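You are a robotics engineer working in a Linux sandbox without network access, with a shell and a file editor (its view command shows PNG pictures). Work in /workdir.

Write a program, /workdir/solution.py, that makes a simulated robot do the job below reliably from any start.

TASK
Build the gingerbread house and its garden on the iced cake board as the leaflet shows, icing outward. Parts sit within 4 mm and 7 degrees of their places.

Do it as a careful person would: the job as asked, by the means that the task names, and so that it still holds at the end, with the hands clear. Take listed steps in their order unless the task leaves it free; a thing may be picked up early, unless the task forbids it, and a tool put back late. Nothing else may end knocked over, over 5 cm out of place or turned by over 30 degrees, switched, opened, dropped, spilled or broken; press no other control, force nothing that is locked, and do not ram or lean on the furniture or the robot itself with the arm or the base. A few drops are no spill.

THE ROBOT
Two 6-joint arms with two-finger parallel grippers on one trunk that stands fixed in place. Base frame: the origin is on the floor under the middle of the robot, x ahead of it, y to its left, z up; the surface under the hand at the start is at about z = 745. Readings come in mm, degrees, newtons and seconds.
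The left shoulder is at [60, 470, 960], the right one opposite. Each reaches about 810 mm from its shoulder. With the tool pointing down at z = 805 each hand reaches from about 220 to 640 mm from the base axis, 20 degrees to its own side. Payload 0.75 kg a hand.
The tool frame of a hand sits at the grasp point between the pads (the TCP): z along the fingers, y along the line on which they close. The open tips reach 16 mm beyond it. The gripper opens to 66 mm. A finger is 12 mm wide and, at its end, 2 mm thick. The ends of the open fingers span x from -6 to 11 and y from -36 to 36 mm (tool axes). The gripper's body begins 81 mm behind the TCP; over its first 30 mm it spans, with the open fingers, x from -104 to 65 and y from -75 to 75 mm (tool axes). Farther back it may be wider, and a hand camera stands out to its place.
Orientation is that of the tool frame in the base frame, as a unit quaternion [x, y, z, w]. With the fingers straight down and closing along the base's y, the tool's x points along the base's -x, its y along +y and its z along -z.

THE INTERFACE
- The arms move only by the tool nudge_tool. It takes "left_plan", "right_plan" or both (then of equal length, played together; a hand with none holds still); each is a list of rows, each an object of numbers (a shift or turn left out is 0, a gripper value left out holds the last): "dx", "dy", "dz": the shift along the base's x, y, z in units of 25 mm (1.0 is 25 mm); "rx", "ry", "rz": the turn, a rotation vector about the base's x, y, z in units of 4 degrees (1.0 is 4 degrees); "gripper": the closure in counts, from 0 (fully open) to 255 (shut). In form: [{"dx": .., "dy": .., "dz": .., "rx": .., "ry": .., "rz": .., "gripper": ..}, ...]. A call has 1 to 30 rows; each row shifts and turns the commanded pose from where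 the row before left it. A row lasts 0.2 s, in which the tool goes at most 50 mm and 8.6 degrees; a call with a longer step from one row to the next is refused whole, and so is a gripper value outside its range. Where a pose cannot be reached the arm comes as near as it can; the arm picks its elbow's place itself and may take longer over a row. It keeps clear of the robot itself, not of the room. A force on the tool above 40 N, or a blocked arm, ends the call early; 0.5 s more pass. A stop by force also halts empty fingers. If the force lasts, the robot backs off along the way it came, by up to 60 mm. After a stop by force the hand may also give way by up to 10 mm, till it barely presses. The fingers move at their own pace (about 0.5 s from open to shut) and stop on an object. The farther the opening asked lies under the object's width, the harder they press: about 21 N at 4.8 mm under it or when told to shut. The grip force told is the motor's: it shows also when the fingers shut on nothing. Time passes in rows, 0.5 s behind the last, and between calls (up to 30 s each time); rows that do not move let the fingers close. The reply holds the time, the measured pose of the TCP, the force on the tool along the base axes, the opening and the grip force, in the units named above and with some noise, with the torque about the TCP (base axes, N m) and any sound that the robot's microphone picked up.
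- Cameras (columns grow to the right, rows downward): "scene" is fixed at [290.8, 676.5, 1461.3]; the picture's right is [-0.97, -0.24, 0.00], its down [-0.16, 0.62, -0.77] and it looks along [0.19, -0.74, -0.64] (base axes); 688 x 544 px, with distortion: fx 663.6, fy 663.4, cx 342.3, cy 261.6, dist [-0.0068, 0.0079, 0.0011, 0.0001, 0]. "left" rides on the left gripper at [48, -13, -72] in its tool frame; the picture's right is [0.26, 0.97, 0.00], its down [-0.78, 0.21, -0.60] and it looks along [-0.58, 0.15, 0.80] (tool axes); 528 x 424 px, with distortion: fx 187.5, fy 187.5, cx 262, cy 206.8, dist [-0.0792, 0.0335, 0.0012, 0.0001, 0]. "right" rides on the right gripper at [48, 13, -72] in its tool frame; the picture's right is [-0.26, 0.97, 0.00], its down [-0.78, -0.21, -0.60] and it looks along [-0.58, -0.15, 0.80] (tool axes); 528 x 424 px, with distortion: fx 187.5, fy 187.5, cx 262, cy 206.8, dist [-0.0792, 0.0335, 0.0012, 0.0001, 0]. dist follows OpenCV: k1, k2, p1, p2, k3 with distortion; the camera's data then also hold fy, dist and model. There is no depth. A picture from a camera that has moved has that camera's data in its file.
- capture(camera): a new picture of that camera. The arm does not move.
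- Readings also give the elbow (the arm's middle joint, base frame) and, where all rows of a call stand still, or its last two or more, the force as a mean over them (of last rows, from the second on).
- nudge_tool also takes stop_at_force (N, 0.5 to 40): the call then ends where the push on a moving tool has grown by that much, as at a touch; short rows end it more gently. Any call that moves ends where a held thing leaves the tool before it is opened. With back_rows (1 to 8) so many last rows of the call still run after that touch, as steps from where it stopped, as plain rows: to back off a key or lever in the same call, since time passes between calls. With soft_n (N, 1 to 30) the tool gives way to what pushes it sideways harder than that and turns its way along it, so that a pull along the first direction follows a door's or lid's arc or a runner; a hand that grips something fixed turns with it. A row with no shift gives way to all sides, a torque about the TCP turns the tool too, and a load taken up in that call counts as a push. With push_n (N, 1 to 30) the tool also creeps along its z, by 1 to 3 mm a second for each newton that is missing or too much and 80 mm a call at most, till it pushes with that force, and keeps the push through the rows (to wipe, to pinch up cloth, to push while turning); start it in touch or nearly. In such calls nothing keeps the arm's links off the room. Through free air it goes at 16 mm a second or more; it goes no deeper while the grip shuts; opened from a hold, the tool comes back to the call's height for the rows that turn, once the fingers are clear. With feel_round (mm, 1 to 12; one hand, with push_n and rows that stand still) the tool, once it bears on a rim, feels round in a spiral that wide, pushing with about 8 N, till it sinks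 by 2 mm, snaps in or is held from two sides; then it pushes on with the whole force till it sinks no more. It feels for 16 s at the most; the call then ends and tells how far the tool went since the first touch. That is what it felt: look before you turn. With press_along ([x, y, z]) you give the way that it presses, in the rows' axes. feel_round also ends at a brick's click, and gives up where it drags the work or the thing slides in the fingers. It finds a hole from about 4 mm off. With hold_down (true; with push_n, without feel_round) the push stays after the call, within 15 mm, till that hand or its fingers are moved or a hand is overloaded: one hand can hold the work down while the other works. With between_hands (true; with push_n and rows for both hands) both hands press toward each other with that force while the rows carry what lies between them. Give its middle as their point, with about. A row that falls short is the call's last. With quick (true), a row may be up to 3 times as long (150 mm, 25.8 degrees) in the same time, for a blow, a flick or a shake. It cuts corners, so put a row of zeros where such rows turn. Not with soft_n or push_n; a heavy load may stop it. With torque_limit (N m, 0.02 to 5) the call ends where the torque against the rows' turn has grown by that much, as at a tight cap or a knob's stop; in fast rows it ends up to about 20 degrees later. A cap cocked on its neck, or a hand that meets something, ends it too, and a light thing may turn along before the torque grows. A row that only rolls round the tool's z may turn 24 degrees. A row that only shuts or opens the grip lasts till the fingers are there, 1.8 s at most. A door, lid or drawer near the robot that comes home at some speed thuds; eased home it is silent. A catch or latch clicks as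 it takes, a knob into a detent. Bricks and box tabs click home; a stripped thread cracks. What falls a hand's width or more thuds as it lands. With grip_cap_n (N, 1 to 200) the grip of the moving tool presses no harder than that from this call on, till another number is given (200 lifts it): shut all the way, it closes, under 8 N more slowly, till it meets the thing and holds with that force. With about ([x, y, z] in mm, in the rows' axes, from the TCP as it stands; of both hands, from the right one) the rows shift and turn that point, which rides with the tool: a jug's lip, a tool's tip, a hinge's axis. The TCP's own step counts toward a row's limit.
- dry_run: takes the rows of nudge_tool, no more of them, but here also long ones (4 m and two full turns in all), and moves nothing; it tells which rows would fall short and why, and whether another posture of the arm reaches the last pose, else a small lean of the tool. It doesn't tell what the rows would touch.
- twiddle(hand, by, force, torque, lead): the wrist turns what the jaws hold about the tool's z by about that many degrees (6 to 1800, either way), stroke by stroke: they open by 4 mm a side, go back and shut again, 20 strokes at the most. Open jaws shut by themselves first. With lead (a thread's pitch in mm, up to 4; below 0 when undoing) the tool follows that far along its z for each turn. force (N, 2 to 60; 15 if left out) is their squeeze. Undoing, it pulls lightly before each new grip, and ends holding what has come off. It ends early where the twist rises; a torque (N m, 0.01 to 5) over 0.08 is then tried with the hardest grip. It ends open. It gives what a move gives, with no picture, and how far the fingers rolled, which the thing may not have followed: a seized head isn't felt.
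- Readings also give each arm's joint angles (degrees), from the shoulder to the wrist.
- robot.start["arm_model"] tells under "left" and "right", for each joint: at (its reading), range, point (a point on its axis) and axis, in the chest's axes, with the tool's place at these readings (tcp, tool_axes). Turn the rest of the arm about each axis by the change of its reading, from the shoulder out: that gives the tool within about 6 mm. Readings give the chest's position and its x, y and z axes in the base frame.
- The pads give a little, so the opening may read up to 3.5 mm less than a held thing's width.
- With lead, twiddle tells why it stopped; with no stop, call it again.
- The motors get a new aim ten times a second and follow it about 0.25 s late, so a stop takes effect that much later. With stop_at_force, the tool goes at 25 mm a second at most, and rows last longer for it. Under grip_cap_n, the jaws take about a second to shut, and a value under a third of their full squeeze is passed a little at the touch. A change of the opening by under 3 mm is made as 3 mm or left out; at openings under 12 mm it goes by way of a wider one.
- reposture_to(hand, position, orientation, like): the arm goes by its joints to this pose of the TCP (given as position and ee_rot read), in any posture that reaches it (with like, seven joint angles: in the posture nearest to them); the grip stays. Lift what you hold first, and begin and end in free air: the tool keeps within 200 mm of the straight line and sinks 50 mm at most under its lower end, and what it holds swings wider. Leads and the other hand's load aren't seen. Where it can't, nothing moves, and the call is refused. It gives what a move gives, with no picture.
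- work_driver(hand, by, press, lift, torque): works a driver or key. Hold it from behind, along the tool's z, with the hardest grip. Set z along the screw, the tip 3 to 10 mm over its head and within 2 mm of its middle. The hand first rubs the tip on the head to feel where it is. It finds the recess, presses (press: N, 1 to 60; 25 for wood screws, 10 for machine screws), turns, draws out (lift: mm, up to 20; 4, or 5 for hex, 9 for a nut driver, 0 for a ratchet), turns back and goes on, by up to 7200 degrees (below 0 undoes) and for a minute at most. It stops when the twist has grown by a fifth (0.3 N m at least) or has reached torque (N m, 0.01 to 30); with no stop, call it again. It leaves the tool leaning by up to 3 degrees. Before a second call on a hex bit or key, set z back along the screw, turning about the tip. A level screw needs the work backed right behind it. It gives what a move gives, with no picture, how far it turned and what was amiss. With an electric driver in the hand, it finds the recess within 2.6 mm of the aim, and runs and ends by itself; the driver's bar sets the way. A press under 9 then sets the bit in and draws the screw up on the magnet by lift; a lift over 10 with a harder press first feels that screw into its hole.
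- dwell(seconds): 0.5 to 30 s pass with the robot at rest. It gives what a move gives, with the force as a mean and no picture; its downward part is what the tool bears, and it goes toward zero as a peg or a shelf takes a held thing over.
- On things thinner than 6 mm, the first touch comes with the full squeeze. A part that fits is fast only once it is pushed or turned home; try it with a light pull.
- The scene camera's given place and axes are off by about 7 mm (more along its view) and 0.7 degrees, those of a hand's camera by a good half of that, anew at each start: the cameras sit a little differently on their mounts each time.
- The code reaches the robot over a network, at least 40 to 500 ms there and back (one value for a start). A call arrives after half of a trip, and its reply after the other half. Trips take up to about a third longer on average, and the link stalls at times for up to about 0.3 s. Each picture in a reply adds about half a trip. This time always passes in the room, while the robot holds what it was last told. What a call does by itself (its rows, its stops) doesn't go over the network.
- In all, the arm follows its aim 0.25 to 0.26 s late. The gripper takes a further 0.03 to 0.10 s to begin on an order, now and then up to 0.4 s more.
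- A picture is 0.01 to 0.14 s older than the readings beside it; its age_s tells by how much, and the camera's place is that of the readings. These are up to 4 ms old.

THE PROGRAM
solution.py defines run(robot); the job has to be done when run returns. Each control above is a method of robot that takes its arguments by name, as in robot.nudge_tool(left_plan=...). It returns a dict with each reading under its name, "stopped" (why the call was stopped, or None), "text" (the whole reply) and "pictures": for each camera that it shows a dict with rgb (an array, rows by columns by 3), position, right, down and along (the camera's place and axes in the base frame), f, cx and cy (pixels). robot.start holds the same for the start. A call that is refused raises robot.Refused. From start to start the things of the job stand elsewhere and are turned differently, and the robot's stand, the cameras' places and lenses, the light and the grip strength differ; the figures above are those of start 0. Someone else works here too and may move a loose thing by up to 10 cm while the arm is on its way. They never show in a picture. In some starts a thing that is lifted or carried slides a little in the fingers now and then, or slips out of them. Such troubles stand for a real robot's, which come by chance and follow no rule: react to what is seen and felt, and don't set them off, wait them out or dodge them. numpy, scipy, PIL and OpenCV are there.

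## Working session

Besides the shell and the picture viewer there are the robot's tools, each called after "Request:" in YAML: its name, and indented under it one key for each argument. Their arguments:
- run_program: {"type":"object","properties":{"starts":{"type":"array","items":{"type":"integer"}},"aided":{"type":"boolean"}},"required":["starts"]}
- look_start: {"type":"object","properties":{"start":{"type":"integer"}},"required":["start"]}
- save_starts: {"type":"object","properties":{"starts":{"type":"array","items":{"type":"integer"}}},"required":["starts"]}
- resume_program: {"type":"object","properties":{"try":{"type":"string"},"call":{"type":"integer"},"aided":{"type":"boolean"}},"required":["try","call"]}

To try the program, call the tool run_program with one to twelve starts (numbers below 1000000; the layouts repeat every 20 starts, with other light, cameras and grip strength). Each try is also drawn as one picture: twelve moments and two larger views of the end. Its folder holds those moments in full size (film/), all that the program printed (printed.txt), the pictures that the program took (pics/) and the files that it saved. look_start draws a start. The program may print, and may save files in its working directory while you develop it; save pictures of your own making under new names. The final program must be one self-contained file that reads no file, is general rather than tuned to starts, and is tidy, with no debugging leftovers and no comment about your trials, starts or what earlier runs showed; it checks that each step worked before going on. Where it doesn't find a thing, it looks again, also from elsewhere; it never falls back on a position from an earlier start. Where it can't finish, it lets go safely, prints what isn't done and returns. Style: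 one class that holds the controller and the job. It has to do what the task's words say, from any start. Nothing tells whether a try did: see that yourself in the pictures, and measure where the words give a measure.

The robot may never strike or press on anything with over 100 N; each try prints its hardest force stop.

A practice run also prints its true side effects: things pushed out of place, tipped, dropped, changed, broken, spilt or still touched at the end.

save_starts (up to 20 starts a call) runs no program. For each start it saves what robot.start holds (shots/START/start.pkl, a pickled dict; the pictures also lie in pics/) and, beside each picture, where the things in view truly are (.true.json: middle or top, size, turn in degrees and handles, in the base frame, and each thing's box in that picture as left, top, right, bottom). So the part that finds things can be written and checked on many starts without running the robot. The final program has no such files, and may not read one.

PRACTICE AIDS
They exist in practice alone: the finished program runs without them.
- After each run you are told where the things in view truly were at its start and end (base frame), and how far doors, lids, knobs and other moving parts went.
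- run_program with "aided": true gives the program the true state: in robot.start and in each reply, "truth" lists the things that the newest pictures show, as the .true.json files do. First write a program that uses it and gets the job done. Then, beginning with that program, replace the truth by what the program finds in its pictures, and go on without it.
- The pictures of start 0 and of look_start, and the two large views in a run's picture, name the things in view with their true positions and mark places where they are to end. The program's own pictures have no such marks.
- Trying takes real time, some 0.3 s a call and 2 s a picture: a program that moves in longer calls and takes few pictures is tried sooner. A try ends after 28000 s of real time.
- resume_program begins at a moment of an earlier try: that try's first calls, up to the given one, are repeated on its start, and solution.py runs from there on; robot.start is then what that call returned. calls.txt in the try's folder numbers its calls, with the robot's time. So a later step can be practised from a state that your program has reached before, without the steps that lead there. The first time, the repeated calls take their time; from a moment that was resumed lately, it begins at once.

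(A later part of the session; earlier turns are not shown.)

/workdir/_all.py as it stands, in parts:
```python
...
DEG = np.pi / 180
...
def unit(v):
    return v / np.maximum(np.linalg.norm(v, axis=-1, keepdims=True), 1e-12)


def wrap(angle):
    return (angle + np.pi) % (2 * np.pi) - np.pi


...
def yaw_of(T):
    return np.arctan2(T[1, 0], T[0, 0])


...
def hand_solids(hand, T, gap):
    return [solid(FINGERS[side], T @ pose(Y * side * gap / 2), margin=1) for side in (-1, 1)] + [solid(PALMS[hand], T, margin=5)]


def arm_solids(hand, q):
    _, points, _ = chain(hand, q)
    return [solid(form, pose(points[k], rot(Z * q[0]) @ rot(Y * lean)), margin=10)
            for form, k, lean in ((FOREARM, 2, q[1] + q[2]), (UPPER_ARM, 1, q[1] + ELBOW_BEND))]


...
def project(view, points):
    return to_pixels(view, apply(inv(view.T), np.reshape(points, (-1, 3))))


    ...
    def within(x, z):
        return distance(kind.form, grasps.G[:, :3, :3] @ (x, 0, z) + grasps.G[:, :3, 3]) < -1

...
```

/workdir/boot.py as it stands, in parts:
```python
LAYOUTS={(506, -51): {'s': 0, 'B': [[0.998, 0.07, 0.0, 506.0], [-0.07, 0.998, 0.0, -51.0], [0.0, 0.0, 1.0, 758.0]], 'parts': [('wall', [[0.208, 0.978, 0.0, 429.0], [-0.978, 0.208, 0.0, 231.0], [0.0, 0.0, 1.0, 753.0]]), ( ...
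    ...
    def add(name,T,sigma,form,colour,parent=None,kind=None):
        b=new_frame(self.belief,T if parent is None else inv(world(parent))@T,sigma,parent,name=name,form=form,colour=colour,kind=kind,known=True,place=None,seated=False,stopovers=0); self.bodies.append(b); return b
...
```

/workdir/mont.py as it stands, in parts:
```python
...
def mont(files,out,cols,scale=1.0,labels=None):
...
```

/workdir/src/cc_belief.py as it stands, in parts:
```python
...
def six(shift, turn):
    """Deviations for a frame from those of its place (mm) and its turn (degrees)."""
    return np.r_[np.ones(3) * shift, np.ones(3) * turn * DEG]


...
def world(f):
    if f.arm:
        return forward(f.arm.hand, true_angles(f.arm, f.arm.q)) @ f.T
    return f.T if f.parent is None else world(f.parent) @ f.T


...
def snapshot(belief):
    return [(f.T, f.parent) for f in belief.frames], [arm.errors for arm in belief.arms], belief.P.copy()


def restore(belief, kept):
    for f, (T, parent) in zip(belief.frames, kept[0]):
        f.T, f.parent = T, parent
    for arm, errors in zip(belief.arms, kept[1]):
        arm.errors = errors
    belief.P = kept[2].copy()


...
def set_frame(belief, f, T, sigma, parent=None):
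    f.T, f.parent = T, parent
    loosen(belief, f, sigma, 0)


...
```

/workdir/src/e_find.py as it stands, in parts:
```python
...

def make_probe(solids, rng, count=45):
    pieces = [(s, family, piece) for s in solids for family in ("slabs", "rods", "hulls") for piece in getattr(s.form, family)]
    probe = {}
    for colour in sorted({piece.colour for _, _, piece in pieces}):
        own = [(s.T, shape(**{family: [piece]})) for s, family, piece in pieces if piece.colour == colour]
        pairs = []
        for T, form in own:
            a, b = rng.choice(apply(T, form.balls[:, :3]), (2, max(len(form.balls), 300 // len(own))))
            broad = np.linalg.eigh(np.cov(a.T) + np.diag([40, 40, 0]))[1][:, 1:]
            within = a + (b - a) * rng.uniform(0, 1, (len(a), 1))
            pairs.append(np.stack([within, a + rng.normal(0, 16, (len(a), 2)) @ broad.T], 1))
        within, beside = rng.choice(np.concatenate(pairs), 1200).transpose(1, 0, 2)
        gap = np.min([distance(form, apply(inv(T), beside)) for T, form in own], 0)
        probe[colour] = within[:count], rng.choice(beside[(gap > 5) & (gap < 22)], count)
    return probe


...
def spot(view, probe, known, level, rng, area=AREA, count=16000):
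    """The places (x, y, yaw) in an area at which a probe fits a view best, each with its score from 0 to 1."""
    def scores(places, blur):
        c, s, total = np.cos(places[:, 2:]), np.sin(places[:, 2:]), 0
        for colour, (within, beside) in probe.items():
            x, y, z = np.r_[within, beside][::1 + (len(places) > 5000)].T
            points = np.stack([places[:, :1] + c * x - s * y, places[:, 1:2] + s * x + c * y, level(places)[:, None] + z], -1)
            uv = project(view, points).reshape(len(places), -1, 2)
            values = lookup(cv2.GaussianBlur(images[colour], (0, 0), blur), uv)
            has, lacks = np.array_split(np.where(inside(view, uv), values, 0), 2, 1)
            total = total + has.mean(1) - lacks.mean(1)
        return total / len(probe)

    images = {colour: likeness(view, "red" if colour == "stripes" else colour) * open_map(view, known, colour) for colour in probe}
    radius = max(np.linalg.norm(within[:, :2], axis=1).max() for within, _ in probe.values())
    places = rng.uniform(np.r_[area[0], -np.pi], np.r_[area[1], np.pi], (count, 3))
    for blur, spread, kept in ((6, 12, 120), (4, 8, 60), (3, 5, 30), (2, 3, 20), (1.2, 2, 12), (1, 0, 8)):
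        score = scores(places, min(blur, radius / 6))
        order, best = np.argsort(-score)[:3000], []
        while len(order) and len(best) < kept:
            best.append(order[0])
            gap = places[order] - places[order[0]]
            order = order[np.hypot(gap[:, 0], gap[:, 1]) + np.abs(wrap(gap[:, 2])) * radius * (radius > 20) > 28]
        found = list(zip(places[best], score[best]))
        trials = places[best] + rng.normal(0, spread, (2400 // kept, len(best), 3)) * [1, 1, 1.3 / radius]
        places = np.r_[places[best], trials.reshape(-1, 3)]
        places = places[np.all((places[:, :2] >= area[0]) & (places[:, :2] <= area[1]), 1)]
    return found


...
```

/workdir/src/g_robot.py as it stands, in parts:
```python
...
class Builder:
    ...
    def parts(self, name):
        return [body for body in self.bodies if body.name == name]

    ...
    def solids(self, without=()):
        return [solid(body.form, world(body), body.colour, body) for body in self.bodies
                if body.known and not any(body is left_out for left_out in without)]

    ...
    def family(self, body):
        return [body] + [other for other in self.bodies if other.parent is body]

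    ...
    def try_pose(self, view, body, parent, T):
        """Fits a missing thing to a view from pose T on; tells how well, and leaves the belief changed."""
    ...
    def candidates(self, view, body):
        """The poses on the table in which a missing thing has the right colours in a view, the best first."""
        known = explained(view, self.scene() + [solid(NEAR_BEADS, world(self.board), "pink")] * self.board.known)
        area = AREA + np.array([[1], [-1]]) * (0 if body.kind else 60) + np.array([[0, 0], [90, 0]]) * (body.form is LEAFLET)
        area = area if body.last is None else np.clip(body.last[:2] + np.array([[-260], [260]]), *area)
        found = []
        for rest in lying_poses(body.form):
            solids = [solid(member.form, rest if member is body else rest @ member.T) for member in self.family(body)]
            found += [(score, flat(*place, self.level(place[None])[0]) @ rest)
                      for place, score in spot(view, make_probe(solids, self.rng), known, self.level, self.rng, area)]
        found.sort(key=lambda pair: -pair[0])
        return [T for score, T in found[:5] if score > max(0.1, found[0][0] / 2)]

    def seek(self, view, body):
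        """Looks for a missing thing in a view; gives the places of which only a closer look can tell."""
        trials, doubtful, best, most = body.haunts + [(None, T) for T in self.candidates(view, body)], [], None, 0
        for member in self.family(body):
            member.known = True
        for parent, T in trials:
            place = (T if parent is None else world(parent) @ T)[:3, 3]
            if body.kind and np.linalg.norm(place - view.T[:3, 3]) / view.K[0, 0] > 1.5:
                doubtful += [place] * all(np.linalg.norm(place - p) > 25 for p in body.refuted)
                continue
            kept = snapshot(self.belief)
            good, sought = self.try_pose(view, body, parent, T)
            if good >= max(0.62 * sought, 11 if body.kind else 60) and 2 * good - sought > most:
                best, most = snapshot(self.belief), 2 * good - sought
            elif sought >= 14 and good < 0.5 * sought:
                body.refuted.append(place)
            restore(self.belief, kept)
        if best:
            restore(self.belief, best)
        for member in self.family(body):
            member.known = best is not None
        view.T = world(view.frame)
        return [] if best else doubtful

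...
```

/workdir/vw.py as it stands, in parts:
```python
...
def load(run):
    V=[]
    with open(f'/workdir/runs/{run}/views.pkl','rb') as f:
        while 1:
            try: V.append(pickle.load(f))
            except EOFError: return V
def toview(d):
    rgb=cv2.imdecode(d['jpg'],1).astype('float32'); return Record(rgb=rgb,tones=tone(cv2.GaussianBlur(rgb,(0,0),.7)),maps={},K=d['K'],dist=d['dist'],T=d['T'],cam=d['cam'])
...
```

Request:
run_program:
  starts: [0,2,5,8,14,17]
  aided: true

```text
start 0: the program ran to its end; ended at 93 s after 24 calls; force stops 0; side effects: none; picture: runs/015_start0/film.png
truly, at the start (base frame, mm): iced cake board middle [506.0, -51.0, 756.0], turned -4.0 degrees; gingerbread wall middle [429.0, 231.0, 782.0], turned -78.0 degrees; door gable middle [531.0, 252.0, 817.0], turned -78.0 degrees; gingerbread roof panel middle [632.0, 274.0, 803.0], turned -78.0 degrees; gingerbread wall middle [480.0, 242.0, 782.0], turned -78.0 degrees; window gable middle [582.0, 263.0, 817.0], turned -78.0 degrees; gingerbread roof panel middle [683.0, 285.0, 803.0], turned -78.0 degrees; green tree cookie middle [485.0, -318.0, 788.0], turned -80.0 degrees; white tree cookie middle [584.0, -300.0, 796.0], turned -80.0 degrees; green tree cookie middle [534.0, -309.0, 788.0], turned -80.0 degrees; white tree cookie middle [633.0, -292.0, 796.0], turned -80.0 degrees; peppermint stick middle [564.0, -395.0, 768.0], turned -90.0 degrees; lollipop middle [364.0, -512.0, 753.0], turned -170.0 degrees; lollipop middle [420.0, -574.0, 753.0], turned 172.0 degrees; red gumdrop middle [350.0, -268.0, 756.0], turned 36.0 degrees; yellow gumdrop middle [314.0, -418.0, 756.0], turned 123.0 degrees
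truly, at the end (base frame, mm): iced cake board middle [506.0, -51.0, 756.0], turned -4.0 degrees; gingerbread wall middle [429.0, 231.0, 782.0], turned -78.0 degrees; door gable middle [531.0, 252.0, 817.0], turned -78.0 degrees; gingerbread roof panel middle [632.0, 274.0, 803.0], turned -78.0 degrees; gingerbread wall middle [480.0, 242.0, 782.0], turned -78.0 degrees; window gable middle [582.0, 263.0, 817.0], turned -78.0 degrees; gingerbread roof panel middle [683.0, 285.0, 803.0], turned -78.0 degrees; green tree cookie middle [485.0, -318.0, 788.0], turned -80.0 degrees; white tree cookie middle [584.0, -300.0, 796.0], turned -80.0 degrees; green tree cookie middle [534.0, -309.0, 788.0], turned -80.0 degrees; white tree cookie middle [633.0, -292.0, 796.0], turned -80.0 degrees; peppermint stick middle [564.0, -395.0, 768.0], turned -90.0 degrees; lollipop middle [420.0, -574.0, 753.0], turned 172.0 degrees; red gumdrop middle [350.0, -268.0, 756.0], turned 36.0 degrees; yellow gumdrop middle [314.0, -418.0, 756.0], turned 123.0 degrees; green gumdrop middle [524.0, -538.0, 756.0], turned -53.0 degrees
missing ['lollipop', 'red gumdrop'] calls 24 cpu 34

start 2: the program ran to its end; ended at 105 s after 24 calls; force stops 0; side effects: none; picture: runs/015_start2/film.png
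truly, at the start (base frame, mm): iced cake board middle [513.0, -57.0, 756.0], turned -99.0 degrees; gingerbread wall middle [430.0, 278.0, 782.0], turned -97.0 degrees; door gable middle [533.0, 265.0, 817.0], turned -97.0 degrees; gingerbread roof panel middle [637.0, 252.0, 803.0], turned -97.0 degrees; gingerbread wall middle [482.0, 271.0, 782.0], turned -97.0 degrees; window gable middle [585.0, 259.0, 817.0], turned -97.0 degrees; gingerbread roof panel middle [688.0, 246.0, 803.0], turned -97.0 degrees; green tree cookie middle [362.0, -292.0, 788.0], turned -89.0 degrees; white tree cookie middle [462.0, -290.0, 796.0], turned -89.0 degrees; green tree cookie middle [412.0, -291.0, 788.0], turned -89.0 degrees; white tree cookie middle [512.0, -289.0, 796.0], turned -89.0 degrees; peppermint stick middle [540.0, -381.0, 768.0], turned -79.0 degrees; lollipop middle [318.0, -386.0, 753.0], turned 14.0 degrees; lollipop middle [642.0, -271.0, 753.0], turned -6.0 degrees; red gumdrop middle [313.0, -229.0, 756.0], turned -177.0 degrees; yellow gumdrop middle [582.0, -533.0, 756.0], turned 73.0 degrees
truly, at the end (base frame, mm): iced cake board middle [513.0, -57.0, 756.0], turned -99.0 degrees; gingerbread wall middle [430.0, 278.0, 782.0], turned -97.0 degrees; door gable middle [533.0, 265.0, 817.0], turned -97.0 degrees; gingerbread roof panel middle [637.0, 252.0, 803.0], turned -97.0 degrees; gingerbread wall middle [482.0, 271.0, 782.0], turned -97.0 degrees; window gable middle [585.0, 259.0, 817.0], turned -97.0 degrees; gingerbread roof panel middle [688.0, 246.0, 803.0], turned -97.0 degrees; green tree cookie middle [362.0, -292.0, 788.0], turned -89.0 degrees; white tree cookie middle [462.0, -290.0, 796.0], turned -89.0 degrees; green tree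 cookie middle [412.0, -291.0, 788.0], turned -89.0 degrees; white tree cookie middle [512.0, -289.0, 796.0], turned -89.0 degrees; peppermint stick middle [540.0, -381.0, 768.0], turned -79.0 degrees; lollipop middle [318.0, -386.0, 753.0], turned 14.0 degrees; lollipop middle [642.0, -271.0, 753.0], turned -6.0 degrees; red gumdrop middle [313.0, -229.0, 756.0], turned -177.0 degrees; yellow gumdrop middle [582.0, -533.0, 756.0], turned 73.0 degrees
missing ['yellow gumdrop', 'green gumdrop'] calls 24 cpu 45

start 5: the program ran to its end; ended at 123 s after 29 calls; force stops 0; side effects: none; picture: runs/015_start5/film.png
truly, at the start (base frame, mm): iced cake board middle [452.0, 86.0, 756.0], turned -167.0 degrees; gingerbread wall middle [338.0, 312.0, 782.0], turned -84.0 degrees; door gable middle [442.0, 322.0, 817.0], turned -84.0 degrees; gingerbread roof panel middle [545.0, 332.0, 803.0], turned -84.0 degrees; gingerbread wall middle [390.0, 317.0, 782.0], turned -84.0 degrees; window gable middle [493.0, 327.0, 817.0], turned -84.0 degrees; gingerbread roof panel middle [597.0, 337.0, 803.0], turned -84.0 degrees; green tree cookie middle [448.0, -212.0, 788.0], turned -68.0 degrees; white tree cookie middle [541.0, -175.0, 796.0], turned -68.0 degrees; green tree cookie middle [495.0, -194.0, 788.0], turned -68.0 degrees; white tree cookie middle [588.0, -157.0, 796.0], turned -68.0 degrees; peppermint stick middle [457.0, -315.0, 768.0], turned -85.0 degrees; lollipop middle [724.0, -302.0, 753.0], turned -52.0 degrees; lollipop middle [300.0, -113.0, 753.0], turned 41.0 degrees; red gumdrop middle [518.0, -486.0, 756.0], turned 142.0 degrees; yellow gumdrop middle [426.0, -238.0, 756.0], turned 127.0 degrees
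truly, at the end (base frame, mm): iced cake board middle [452.0, 86.0, 756.0], turned -167.0 degrees; gingerbread wall middle [338.0, 312.0, 782.0], turned -84.0 degrees; door gable middle [442.0, 322.0, 817.0], turned -84.0 degrees; gingerbread roof panel middle [545.0, 332.0, 803.0], turned -84.0 degrees; gingerbread wall middle [390.0, 317.0, 782.0], turned -84.0 degrees; window gable middle [493.0, 327.0, 817.0], turned -84.0 degrees; gingerbread roof panel middle [597.0, 337.0, 803.0], turned -84.0 degrees; green tree cookie middle [448.0, -212.0, 788.0], turned -68.0 degrees; white tree cookie middle [541.0, -175.0, 796.0], turned -68.0 degrees; green tree cookie middle [495.0, -194.0, 788.0], turned -68.0 degrees; white tree cookie middle [588.0, -157.0, 796.0], turned -68.0 degrees; peppermint stick middle [457.0, -315.0, 768.0], turned -85.0 degrees; lollipop middle [724.0, -302.0, 753.0], turned -52.0 degrees; lollipop middle [300.0, -113.0, 753.0], turned 41.0 degrees; red gumdrop middle [518.0, -486.0, 756.0], turned 142.0 degrees; yellow gumdrop middle [426.0, -238.0, 756.0], turned 127.0 degrees
missing ['leaflet', 'lollipop', 'lollipop', 'red gumdrop', 'yellow gumdrop', 'green gumdrop'] calls 29 cpu 47

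start 8: the program ran to its end; ended at 112 s after 28 calls; force stops 0; side effects: none; picture: runs/015_start8/film.png
truly, at the start (base frame, mm): iced cake board middle [534.0, 25.0, 756.0], turned 91.0 degrees; gingerbread wall middle [403.0, 324.0, 782.0], turned -96.0 degrees; door gable middle [507.0, 314.0, 817.0], turned -96.0 degrees; gingerbread roof panel middle [610.0, 303.0, 803.0], turned -96.0 degrees; gingerbread wall middle [455.0, 319.0, 782.0], turned -96.0 degrees; window gable middle [558.0, 308.0, 817.0], turned -96.0 degrees; gingerbread roof panel middle [662.0, 298.0, 803.0], turned -96.0 degrees; green tree cookie middle [433.0, -200.0, 788.0], turned -93.0 degrees; white tree cookie middle [533.0, -205.0, 796.0], turned -93.0 degrees; green tree cookie middle [483.0, -203.0, 788.0], turned -93.0 degrees; white tree cookie middle [583.0, -207.0, 796.0], turned -93.0 degrees; peppermint stick middle [498.0, -298.0, 768.0], turned -89.0 degrees; lollipop middle [374.0, 0.0, 753.0], turned -37.0 degrees; lollipop middle [656.0, -179.0, 753.0], turned 5.0 degrees; red gumdrop middle [431.0, -431.0, 756.0], turned -17.0 degrees; yellow gumdrop middle [531.0, -428.0, 756.0], turned 124.0 degrees
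truly, at the end (base frame, mm): iced cake board middle [534.0, 25.0, 756.0], turned 91.0 degrees; gingerbread wall middle [403.0, 324.0, 782.0], turned -96.0 degrees; door gable middle [507.0, 314.0, 817.0], turned -96.0 degrees; gingerbread roof panel middle [610.0, 303.0, 803.0], turned -96.0 degrees; gingerbread wall middle [455.0, 319.0, 782.0], turned -96.0 degrees; window gable middle [558.0, 308.0, 817.0], turned -96.0 degrees; gingerbread roof panel middle [662.0, 298.0, 803.0], turned -96.0 degrees; green tree cookie middle [433.0, -200.0, 788.0], turned -93.0 degrees; white tree cookie middle [533.0, -205.0, 796.0], turned -93.0 degrees; green tree cookie middle [483.0, -203.0, 788.0], turned -93.0 degrees; white tree cookie middle [583.0, -207.0, 796.0], turned -93.0 degrees; peppermint stick middle [498.0, -298.0, 768.0], turned -89.0 degrees; lollipop middle [374.0, 0.0, 753.0], turned -37.0 degrees; lollipop middle [656.0, -179.0, 753.0], turned 5.0 degrees; red gumdrop middle [431.0, -431.0, 756.0], turned -17.0 degrees; yellow gumdrop middle [531.0, -428.0, 756.0], turned 124.0 degrees
missing ['leaflet', 'lollipop', 'lollipop', 'red gumdrop', 'yellow gumdrop', 'green gumdrop'] calls 28 cpu 45

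start 14: the program ran to its end; ended at 51 s after 15 calls; force stops 0; side effects: none; picture: runs/015_start14/film.png
truly, at the start (base frame, mm): iced cake board middle [582.0, -45.0, 756.0], turned 88.0 degrees; gingerbread wall middle [362.0, 271.0, 782.0], turned -70.0 degrees; door gable middle [460.0, 306.0, 817.0], turned -70.0 degrees; gingerbread roof panel middle [558.0, 342.0, 803.0], turned -70.0 degrees; gingerbread wall middle [411.0, 289.0, 782.0], turned -70.0 degrees; window gable middle [509.0, 324.0, 817.0], turned -70.0 degrees; gingerbread roof panel middle [607.0, 360.0, 803.0], turned -70.0 degrees; green tree cookie middle [437.0, -259.0, 788.0], turned -93.0 degrees; white tree cookie middle [537.0, -264.0, 796.0], turned -93.0 degrees; green tree cookie middle [487.0, -261.0, 788.0], turned -93.0 degrees; white tree cookie middle [586.0, -266.0, 796.0], turned -93.0 degrees; peppermint stick middle [580.0, -350.0, 768.0], turned -91.0 degrees; lollipop middle [338.0, -202.0, 753.0], turned -159.0 degrees; lollipop middle [340.0, -468.0, 753.0], turned -4.0 degrees; red gumdrop middle [678.0, -254.0, 756.0], turned 13.0 degrees; yellow gumdrop middle [435.0, -110.0, 756.0], turned 98.0 degrees
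truly, at the end (base frame, mm): iced cake board middle [582.0, -45.0, 756.0], turned 88.0 degrees; gingerbread wall middle [362.0, 271.0, 782.0], turned -70.0 degrees; door gable middle [460.0, 306.0, 817.0], turned -70.0 degrees; gingerbread roof panel middle [558.0, 342.0, 803.0], turned -70.0 degrees; gingerbread wall middle [411.0, 289.0, 782.0], turned -70.0 degrees; window gable middle [509.0, 324.0, 817.0], turned -70.0 degrees; gingerbread roof panel middle [607.0, 360.0, 803.0], turned -70.0 degrees; green tree cookie middle [437.0, -259.0, 788.0], turned -93.0 degrees; white tree cookie middle [537.0, -264.0, 796.0], turned -93.0 degrees; green tree cookie middle [487.0, -261.0, 788.0], turned -93.0 degrees; white tree cookie middle [586.0, -266.0, 796.0], turned -93.0 degrees; peppermint stick middle [580.0, -350.0, 768.0], turned -91.0 degrees; lollipop middle [338.0, -202.0, 753.0], turned -159.0 degrees; lollipop middle [340.0, -468.0, 753.0], turned -4.0 degrees; red gumdrop middle [678.0, -254.0, 756.0], turned 13.0 degrees; yellow gumdrop middle [435.0, -110.0, 756.0], turned 98.0 degrees
missing [] calls 15 cpu 21

start 17: the program ran to its end; ended at 94 s after 21 calls; force stops 0; side effects: none; picture: runs/015_start17/film.png
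truly, at the start (base frame, mm): iced cake board middle [484.0, 46.0, 756.0], turned -122.0 degrees; gingerbread wall middle [456.0, 386.0, 782.0], turned -103.0 degrees; door gable middle [558.0, 364.0, 817.0], turned -103.0 degrees; gingerbread roof panel middle [659.0, 341.0, 803.0], turned -103.0 degrees; gingerbread wall middle [507.0, 375.0, 782.0], turned -103.0 degrees; window gable middle [609.0, 352.0, 817.0], turned -103.0 degrees; gingerbread roof panel middle [710.0, 329.0, 803.0], turned -103.0 degrees; green tree cookie middle [460.0, -210.0, 788.0], turned -86.0 degrees; white tree cookie middle [560.0, -203.0, 796.0], turned -86.0 degrees; green tree cookie middle [510.0, -207.0, 788.0], turned -86.0 degrees; white tree cookie middle [610.0, -200.0, 796.0], turned -86.0 degrees; peppermint stick middle [553.0, -303.0, 768.0], turned -86.0 degrees; lollipop middle [696.0, -324.0, 753.0], turned -80.0 degrees; lollipop middle [325.0, -194.0, 753.0], turned -99.0 degrees; red gumdrop middle [365.0, -419.0, 756.0], turned 10.0 degrees; yellow gumdrop middle [414.0, -183.0, 756.0], turned -21.0 degrees
truly, at the end (base frame, mm): iced cake board middle [484.0, 46.0, 756.0], turned -122.0 degrees; gingerbread wall middle [456.0, 386.0, 782.0], turned -103.0 degrees; door gable middle [558.0, 364.0, 817.0], turned -103.0 degrees; gingerbread roof panel middle [659.0, 341.0, 803.0], turned -103.0 degrees; gingerbread wall middle [507.0, 375.0, 782.0], turned -103.0 degrees; window gable middle [609.0, 352.0, 817.0], turned -103.0 degrees; gingerbread roof panel middle [710.0, 329.0, 803.0], turned -103.0 degrees; green tree cookie middle [460.0, -210.0, 788.0], turned -86.0 degrees; white tree cookie middle [560.0, -203.0, 796.0], turned -86.0 degrees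; green tree cookie middle [510.0, -207.0, 788.0], turned -86.0 degrees; white tree cookie middle [610.0, -200.0, 796.0], turned -86.0 degrees; peppermint stick middle [553.0, -303.0, 768.0], turned -86.0 degrees; lollipop middle [696.0, -324.0, 753.0], turned -80.0 degrees; lollipop middle [325.0, -194.0, 753.0], turned -99.0 degrees; red gumdrop middle [365.0, -419.0, 756.0], turned 10.0 degrees; yellow gumdrop middle [414.0, -183.0, 756.0], turned -21.0 degrees
missing ['panel rack', 'lollipop', 'red gumdrop', 'yellow gumdrop', 'green gumdrop'] calls 21 cpu 51
```

```bash
cd /workdir && for s in 8 17; do echo == $s; grep -v "leads\|travel\|overlook\|retire" runs/015_start$s/log.txt | cut -c1-120 | awk '{$1="";printf "%s;",$0} /V[0-9]/{print ""}' | sed 's/ try //g; s/[][]//g; s/\. / /g' | cut -c1-700 | head -11; done
```

```text
== 8
 #0 find_missing 9; V0 s;
board 532 29 91 255/299;board 532 30 91 252/295;board 531 28 91 250/293; FOUND board 532 29 758 91;leaflet  740 -114 -83 108/188;leaflet 737 -86 -83 116/192;leaflet 737 -91 -83 113/193;leaflet  736 -108 -80 65/195;leaflet 750 -89 -93 38/193;panel rack 528 315 84 182/228;panel rack 527 313 84 183/226;panel rack 528 314 84 183/227;panel rack 528 316 84 185/228;panel rack 529 315 -96 204/223; FOUND panel rack 529 315 745 -96;tree rack  507 -198 -93 93/95;tree rack  461 -320 82 29/173;tree rack  543 -190 154 26/141;tree rack  508 -198 -122 41/96;tree rack  531 -179 171 28/141; FOUND tree rack  507 -198 745 -93;candy board  630 -503 90 52/157;candy board  662 -503 90 53/161;candy board  697 -504 
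leaflet  650 -119 157 42/216;leaflet  655 -107 161 29/187;leaflet  654 -119 168 25/201;leaflet 643 -84 134 24/170;leaflet  657 -127 154 30/226; V2 r board 74/76 1.3; tree rack 84/86 1.7; green tre 36/48 1.8; green tre 55/57 1.4; white tre 37/40 1.3; white;
leaflet  589 -549 172 23/150;leaflet  603 -556 167 28/150;leaflet  591 -550 -178 29/140;leaflet  596 -549 175 22/145;leaflet  555 -552 170 30/163; V3 r board 287/316 0.7; panel rac 10/10 0.8; tree rack 68/74 0.4; green tre 23/26 0.4; green tre 16/20 0.4; whit;
leaflet 818 -50 -133 5/112;leaflet  818 -109 -126 20/128;leaflet 811 -67 -135 18/112;leaflet 801 -62 -140 20/119;leaflet 813 -48 -122 11/102; V4 r board 80/81 1.3; tree rack 44/44 1.3; green tre 24/29 1.2; white tre 34/40 1.2; white tre 43/45 1.2; candy;
leaflet  657 -460 67 37/240;leaflet  582 -235 -176 15/159;leaflet  544 -450 129 20/104;leaflet  669 -476 65 16/149;leaflet  642 -527 32 26/150; V5 r board 213/232 1.9; panel rac 11/11 2.7; roof 29/30 2.5; tree rack 81/97 1.4; green tre 28/39 1.4; green tre;
leaflet 546 -98 -164 14/126;leaflet 542 -97 -158 19/169;leaflet 723 -30 104 33/164;leaflet 542 -87 -167 14/121;leaflet  525 -106 -162 18/116; V6 r board 259/288 1.0; panel rac 41/44 1.1; wall 19/24 1.1; wall 14/19 1.2; door gabl 30/33 1.1; window ga 32/3;
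leaflet  818 -261 31 14/116;leaflet  798 -262 40 15/168;leaflet  813 -250 29 13/115;leaflet  815 -257 42 32/173;leaflet  799 -258 46 50/182; V7 r board 330/362 0.6; panel rac 10/10 0.9; tree rack 69/71 0.5; green tre 12/15 0.4; green tre 22/25 0.4; whit;
leaflet  741 -226 -105 14/98;leaflet  762 -245 -83 23/78;leaflet  763 -253 -83 31/80;leaflet  762 -244 -83 23/78;leaflet  769 -187 -101 12/92; V8 r candy boa 57/58 0.7;
leaflet  550 -556 -179 49/155;leaflet  646 -535 133 36/207;leaflet  642 -531 139 31/208;leaflet  716 -551 170 16/128;leaflet  637 -558 -180 22/80; SETBACK the leaflet is not to be seen; Traceback (most recent call last):; "solution.py", line 2283, in run; b.find_missing(9);; "solution.py", line 2203, in g; return f(self,*a,**k);; "solution.py", line 1814, in find_missing; Setback(f"the {self.missing()0.name} is not to be seen"); the leaflet is not to be seen;;
== 17
 #0 find_missing 9; V0 s;
board  480 -368 149 17/282;board  477 -364 137 17/288;board  583 -194 -84 34/281;board  659 -284 -32 16/273;board  569 -314 -176 76/285;leaflet 727 -49 -88 81/155;leaflet 727 -63 -88 78/157;leaflet 727 8 -87 144/145;leaflet 726 -4 -88 86/149;leaflet 725 -21 -88 78/152; FOUND leaflet 727 8 746 -87;panel rack 500 355 -113 32/220;panel rack 501 369 64 11/95;panel rack 442 377 66 16/149;panel rack 543 333 -114 32/184;panel rack 525 362 -101 76/205;tree rack  534 -216 -86 112/113;tree rack  533 -215 -86 110/111;tree rack  535 -217 -86 113/114;tree rack  535 -217 -86 110/113;tree rack  534 -215 -86 111/112; FOUND tree rack  535 -217 745 -86;candy board  511 -345 95 57/80;candy board  434 -351 95 4
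board  295 -498 -146 25/387;board  324 -490 -69 32/453;board  440 -120 -12 28/306;board  316 -542 -102 25/502;board  426 -110 -8 18/296;panel rack  306 -534 -137 16/394;panel rack  345 -535 -158 12/455;panel rack  413 -554 177 3/329;panel rack  425 -552 164 6/341;panel rack 396 -74 106 5/194; V2 r leaflet 37/37 8.1; tree rack 59/61 5.9; green tre 16/19 5.1; green tre 28/29 5.5; white tre 20/22 6.5; cand;
board  616 -423 -169 5/204;board  619 -405 -166 3/206;board  609 -417 -175 12/199;board  626 -425 -163 5/191;board  472 -259 -142 10/292;panel rack 306 171 148 13/115;panel rack 306 164 136 14/122;panel rack 298 71 138 22/164;panel rack 337 65 126 28/174;panel rack 352 44 118 24/189;lollipop  303 -187 -103 28/29;lollipop  303 -187 -102 26/29;lollipop  303 -186 40 8/29; FOUND lollipop  303 -187 756 -103; V3 r leaflet 78/78 6.9; tree rack 54/57 5.3; green tre 14/19 4.9; green tre 16/19 5.0; white tre 18/19 5.1; whit;
board 479 49 -122 283/333;board 479 50 -122 283/333;board 481 38 -128 97/350;board 479 49 -122 280/333;board 475 -1 -148 35/417; FOUND board 479 49 758 -122;panel rack 305 -50 152 5/158;panel rack 328 -37 179 10/114;panel rack 320 -73 -179 3/113;panel rack 322 -83 -166 2/147;panel rack  408 -548 3 3/185; V4 r tree rack 56/58 1.1; green tre 15/17 0.9; green tre 10/10 1.0; candy boa 40/76 1.0; stick 7/12 1.1;
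panel rack  309 -468 124 4/276;panel rack  429 -550 162 2/222;panel rack  314 -556 -131 17/337;panel rack  413 -541 -179 3/285;panel rack  338 -547 72 10/295; V5 r board 57/57 1.8; tree rack 84/92 1.7; green tre 22/27 1.6; green tre 24/31 1.7; white tre 44/50 1.6; white;
panel rack  407 -546 3 1/133;panel rack  391 -551 33 4/194;panel rack  294 -355 -53 19/303;panel rack  417 -552 -4 0/140;panel rack  410 -564 20 4/156; V6 r board 17/17 1.0; tree rack 76/82 1.0; green tre 22/30 1.0; green tre 48/57 0.9; white tre 63/66 0.9; white;
panel rack  293 -509 -45 17/477;panel rack  421 -536 23 3/389;panel rack  296 -537 -44 22/412;panel rack  301 -547 -20 16/364;panel rack  324 -527 -120 32/372; V7 r candy boa 47/47 1.8; lollipop 13/30! 2.1;
panel rack  299 -426 162 32/316;panel rack  306 -496 -131 16/317;panel rack  322 -544 45 20/330;panel rack  328 -529 180 32/427;panel rack  297 -388 -172 15/284;lollipop  526 -532 -155 11/30; V8 r board 97/115 2.0; leaflet 46/46 1.7; tree rack 61/66 1.8; green tre 20/26 1.8; green tre 26/31 1.7; white t;
panel rack  414 -550 -179 0/285;panel rack  409 -546 -171 0/276;panel rack  371 -556 -124 10/322;panel rack  433 -559 164 2/254;panel rack  403 -552 -161 2/296; SETBACK the panel rack is not to be seen; Traceback (most recent call last):; "solution.py", line 2283, in run; b.find_missing(9);; "solution.py", line 2203, in g; return f(self,*a,**k);; "solution.py", line 1814, in find_missing; Setback(f"the {self.missing()0.name} is not to be seen"); the panel rack is not to be seen;;
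```

```bash
cd /workdir && cat > t27.py <<'E'
from vw import *
ims=[]
for run in sys.argv[1:]:
    V=load(run)
    for i,d in enumerate(V[:8]):
        im=cv2.imdecode(d['jpg'],1)[...,::-1]; ims.append(cv2.putText(cv2.resize(im,(440,352),interpolation=cv2.INTER_AREA),str(i),(5,20),0,.7,(0,255,255),2))
mont(ims,'v/o.png',4)
E
python t27.py 015_start8 015_start17
```

```text
(no output)
```

View /workdir/v/o.png

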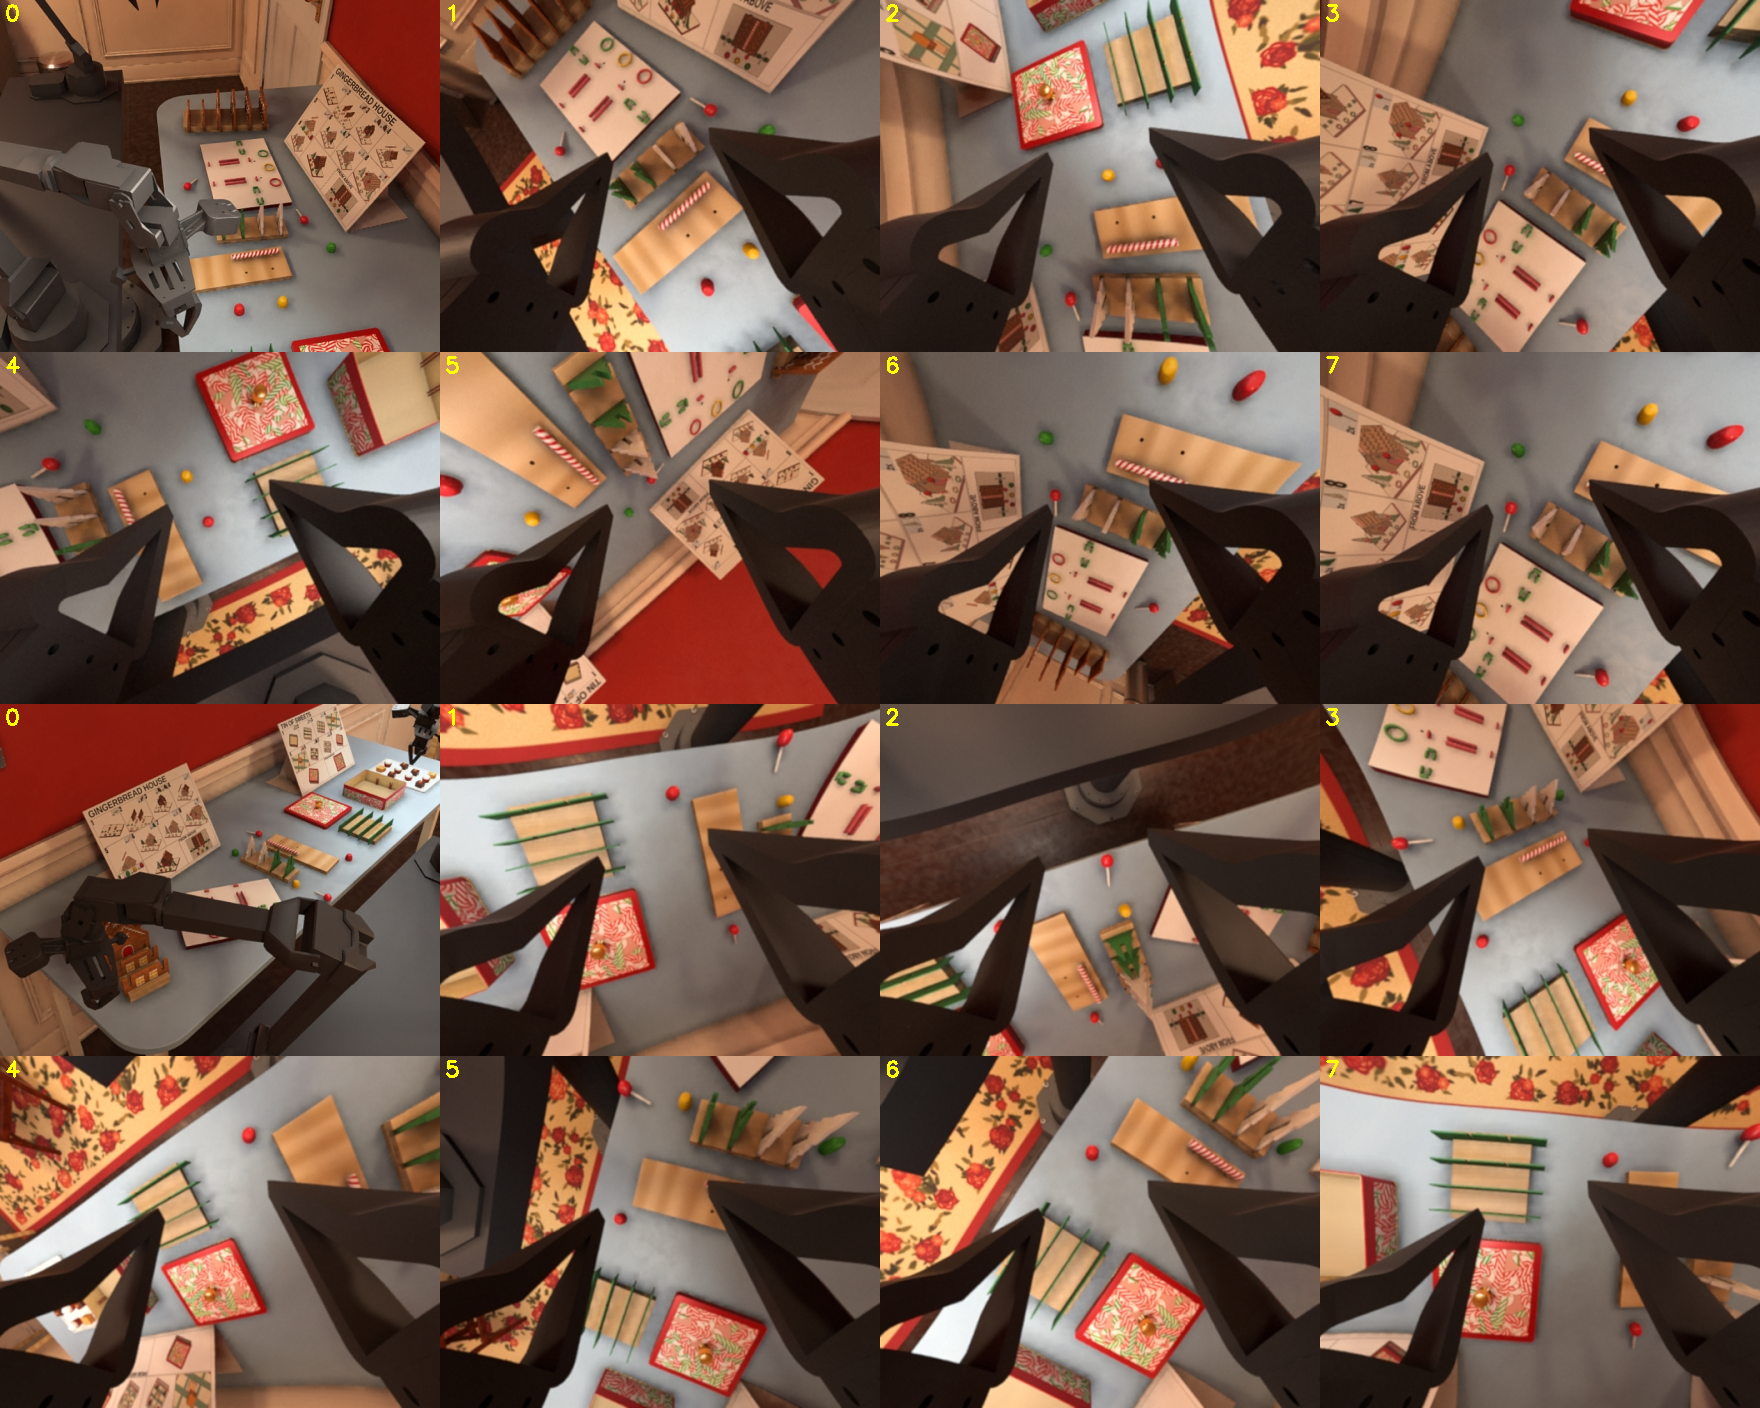

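```bash
cd /workdir && python - <<'E'
def sub(path,a,b):
    s=open(path).read(); assert s.count(a)==1,(path,a); open(path,'w').write(s.replace(a,b))
e='src/e_find.py'; g='src/g_robot.py'
sub(e,"def make_probe(solids, rng, count=45):","def make_probe(solids, rng):")
sub(e,"within = a + (b - a) * rng.uniform(0, 1, (len(a), 1))","within = a + unit(b - a) * np.minimum(np.linalg.norm(b - a, axis=1), 30)[:, None] * rng.uniform(0.2, 0.8, (len(a), 1))")
sub(e,"        probe[colour] = within[:count]","        count = np.clip(sum(len(form.balls) for _, form in own) // 3, 36, 150)\n        probe[colour] = within[:count]")
sub(e,"np.r_[within, beside][::1 + (len(places) > 5000)].T","np.r_[within[:kept_points], beside[:kept_points]].T")
sub(e,"def scores(places, blur):","def scores(places, blur, kept_points):")
sub(e,"score = scores(places, min(blur, radius / 6))","score = scores(places, min(blur, radius / 6), 24 if len(places) == count else None)")
sub(e,"((6, 12, 120), (4, 8, 60),","((6, 16, 120), (4, 10, 60),")
sub(g,"        return [T for score, T in found[:5] if score > max(0.1, found[0][0] / 2)]","        return [(score, T) for score, T in found[:5] if score > max(0.1, found[0][0] / 2)]")
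sub(g,"[(None, T) for T in self.candidates(view, body)]","[(None, T) for _, T in self.candidates(view, body)]")
E
cat > t28.py <<'E'
"finder offline on stored survey views: t28.py big|sweet run..."
from vw import *
import time
exec(open('boot.py').readline()); LAY={L['s']:L for L in LAYOUTS.values()}
def M(a): return np.r_[a,[[0,0,0,1]]]
def setup(run,d,known):
    n=int(run.split('start')[1])%20; b=BB.setdefault(n,None) or Builder(Record(start=pickle.load(open(f'shots/{n}/start.pkl','rb')))); BB[n]=b
    v=toview(d); set_frame(b.belief,b.overseer,v.T,six(.1,.01)); v.frame=b.overseer
    A=[s for h,(T,gap,q) in d['arms'].items() for s in hand_solids(h,T,gap)+arm_solids(h,q)]; b.scene=lambda:b.solids()+A
    for x in b.bodies: x.known=False
    for name,T in d['bodies']:
        x=b.parts(name)[0]
        if known and not x.kind:
            set_frame(b.belief,x,T,six(1,.3))
            for m in b.family(x): m.known=True
    return b,v,LAY[n]
BB={}
def trial(b,v,x,T):
    k=snapshot(b.belief)
    for m in b.family(x): m.known=True
    r=b.try_pose(v,x,None,T); W=world(x); restore(b.belief,k); v.T=world(v.frame)
    for m in b.family(x): m.known=False
    return r,W
if __name__=='__main__':
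  R=[]
  for run in sys.argv[2:]:
    V=load(run); seen=set(); G=[t['centre'] for d in V for t in d['truth'] or [] if t['name']=='green gumdrop']
    for i,d in enumerate(V[:9]):
        if d['call'] in seen: continue
        seen.add(d['call']); b,v,L=setup(run,d,sys.argv[1]=='sweet'); out=[]
        if sys.argv[1]=='sweet':
            if i==0: b,v,L=setup(run,dict(d,bodies=V[min(8,len(V)-1)]['bodies']),1)
            P=[(n,M(T)[:3,3]) for n,T in L['parts'] if 'gum' in n or 'lol' in n]+[('green gumdrop',np.array(g)) for g in G[:1]]
            for name in('lollipop','red gumdrop','yellow gumdrop','green gumdrop'):
                x=b.parts(name)[0]
                if not any(n==name for n,_ in P): continue
                for sc,T in b.candidates(v,x):
                    (g,s),W=trial(b,v,x,T); e,n=min((np.linalg.norm((W[:3,3]-p)[:2]),n) for n,p in P)
                    R.append(dict(run=run,i=i,name=name,score=sc,good=g,sought=s,is_=n if e<30 else '',res=np.linalg.norm(T[:3,3]-v.T[:3,3])/v.K[0,0],p=W[:3,3],p0=T[:3,3],uv=project(v,T[:3,3])[0]))
        else:
            for name,Tt in zip(('board','panel rack','tree rack','candy board','leaflet'),[L['B']]+L['racks']):
                x=b.parts(name)[0]; Tt=M(Tt)
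                for sc,T in b.candidates(v,x):
                    (g,s),W=trial(b,v,x,T)
                    R.append(dict(run=run,i=i,name=name,score=sc,good=g,sought=s,e=np.linalg.norm((W-Tt)[:2,3]),a=abs(wrap(yaw_of(W)-yaw_of(Tt)))/DEG,p=W[:3,3],yaw=yaw_of(W)/DEG))
  pickle.dump(R,open('/tmp/R_%s.pkl'%sys.argv[1],'wb'))
E
export OMP_NUM_THREADS=1 OPENBLAS_NUM_THREADS=1; (time python t28.py sweet $(ls runs | grep 015) 013_start1 013_start9) 2>&1 | tail -4 & (time python t28.py big $(ls runs | grep 015) 013_start1 013_start9) 2>&1 | tail -4; wait
cat > t29.py <<'E'
import pickle,numpy as np
R=pickle.load(open('/tmp/R_sweet.pkl','rb'))
for name in('lollipop','red gumdrop','yellow gumdrop','green gumdrop'):
    for lab,f in(('true',lambda r:r['is_']==name),('other',lambda r:r['is_'] and r['is_']!=name),('false',lambda r:not r['is_'])):
        for lo,hi in((0,1.5),(1.5,2.3),(2.3,9)):
            S=[r for r in R if r['name']==name and f(r) and lo<=r['res']<hi]
            if S: print(name[:6],lab,lo,len(S),'score',np.percentile([r['score'] for r in S],[10,50,90,100]).round(2),'share',np.percentile([r['good']/max(r['sought'],8) for r in S],[10,50,90,100]).round(2),'good',np.percentile([r['good'] for r in S],[50,100]))
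E
python t29.py
```

```text
real	1m53.607s
user	1m44.000s
sys	0m7.305s

real	7m31.227s
user	6m55.137s
sys	0m44.445s
lollip true 0 14 score [0.59 0.81 0.95 0.96] share [0.08 0.87 0.97 1.  ] good [30.5 58. ]
lollip true 1.5 52 score [0.57 0.77 0.92 0.97] share [0.08 0.86 0.96 0.97] good [21.5 36. ]
lollip true 2.3 14 score [0.64 0.77 0.89 0.93] share [0.23 0.68 0.93 0.96] good [15. 29.]
lollip other 0 1 score [0.64 0.64 0.64 0.64] share [0.14 0.14 0.14 0.14] good [7. 7.]
lollip other 1.5 8 score [0.5  0.51 0.68 0.76] share [0.   0.   0.16 0.24] good [0. 7.]
lollip other 2.3 1 score [0.64 0.64 0.64 0.64] share [0. 0. 0. 0.] good [0. 0.]
lollip false 0 37 score [0.4  0.72 0.81 0.86] share [0.02 0.31 0.48 0.55] good [11. 27.]
lollip false 1.5 135 score [0.56 0.74 0.85 0.92] share [0.05 0.35 0.56 0.85] good [10. 41.]
lollip false 2.3 38 score [0.58 0.68 0.78 0.86] share [0.06 0.37 0.63 0.78] good [ 9. 27.]
red gu true 0 5 score [0.91 0.95 0.98 1.  ] share [1. 1. 1. 1.] good [16. 27.]
red gu true 1.5 29 score [0.82 0.93 0.95 0.99] share [1. 1. 1. 1.] good [13. 33.]
red gu true 2.3 5 score [0.54 0.81 0.87 0.91] share [0.57 1.   1.   1.  ] good [ 8. 10.]
red gu other 0 5 score [0.93 0.93 0.96 0.96] share [0.62 0.76 0.91 1.  ] good [16. 24.]
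red gu other 1.5 36 score [0.75 0.87 0.93 0.96] share [0.5  0.64 1.   1.  ] good [ 8.5 22. ]
red gu other 2.3 18 score [0.45 0.75 0.86 0.96] share [0.4  0.62 0.72 0.75] good [ 6. 12.]
red gu false 0 21 score [0.35 0.69 0.76 0.81] share [0.12 0.36 0.62 0.7 ] good [ 7. 11.]
red gu false 1.5 104 score [0.44 0.69 0.8  0.97] share [0.17 0.42 0.67 1.  ] good [ 5. 19.]
red gu false 2.3 32 score [0.45 0.65 0.74 0.85] share [0.25 0.47 0.67 1.  ] good [ 5. 12.]
yellow true 0 3 score [0.9  0.91 0.98 1.  ] share [1. 1. 1. 1.] good [21. 25.]
yellow true 1.5 29 score [0.75 0.91 0.96 0.99] share [0.88 1.   1.   1.  ] good [11. 22.]
yellow true 2.3 7 score [0.72 0.81 0.85 0.87] share [0.89 1.   1.   1.  ] good [13. 26.]
yellow false 0 57 score [0.54 0.67 0.75 0.89] share [0.   0.32 0.58 0.75] good [ 4. 13.]
yellow false 1.5 164 score [0.55 0.67 0.78 0.95] share [0.   0.3  0.62 1.  ] good [ 3. 16.]
yellow false 2.3 39 score [0.47 0.63 0.75 0.83] share [0.   0.19 0.63 0.92] good [ 2. 11.]
green  true 0 1 score [0.36 0.36 0.36 0.36] share [1. 1. 1. 1.] good [21. 21.]
green  true 1.5 8 score [0.36 0.46 0.57 0.57] share [0.7 1.  1.  1. ] good [13. 24.]
green  false 0 10 score [0.46 0.59 0.67 0.76] share [0.25 0.33 0.41 0.5 ] good [ 6.5 15. ]
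green  false 1.5 65 score [0.25 0.56 0.75 0.8 ] share [0.12 0.33 0.58 0.75] good [ 4. 14.]
green  false 2.3 16 score [0.3  0.64 0.84 0.86] share [0.11 0.4  0.62 0.71] good [ 5. 14.]
```

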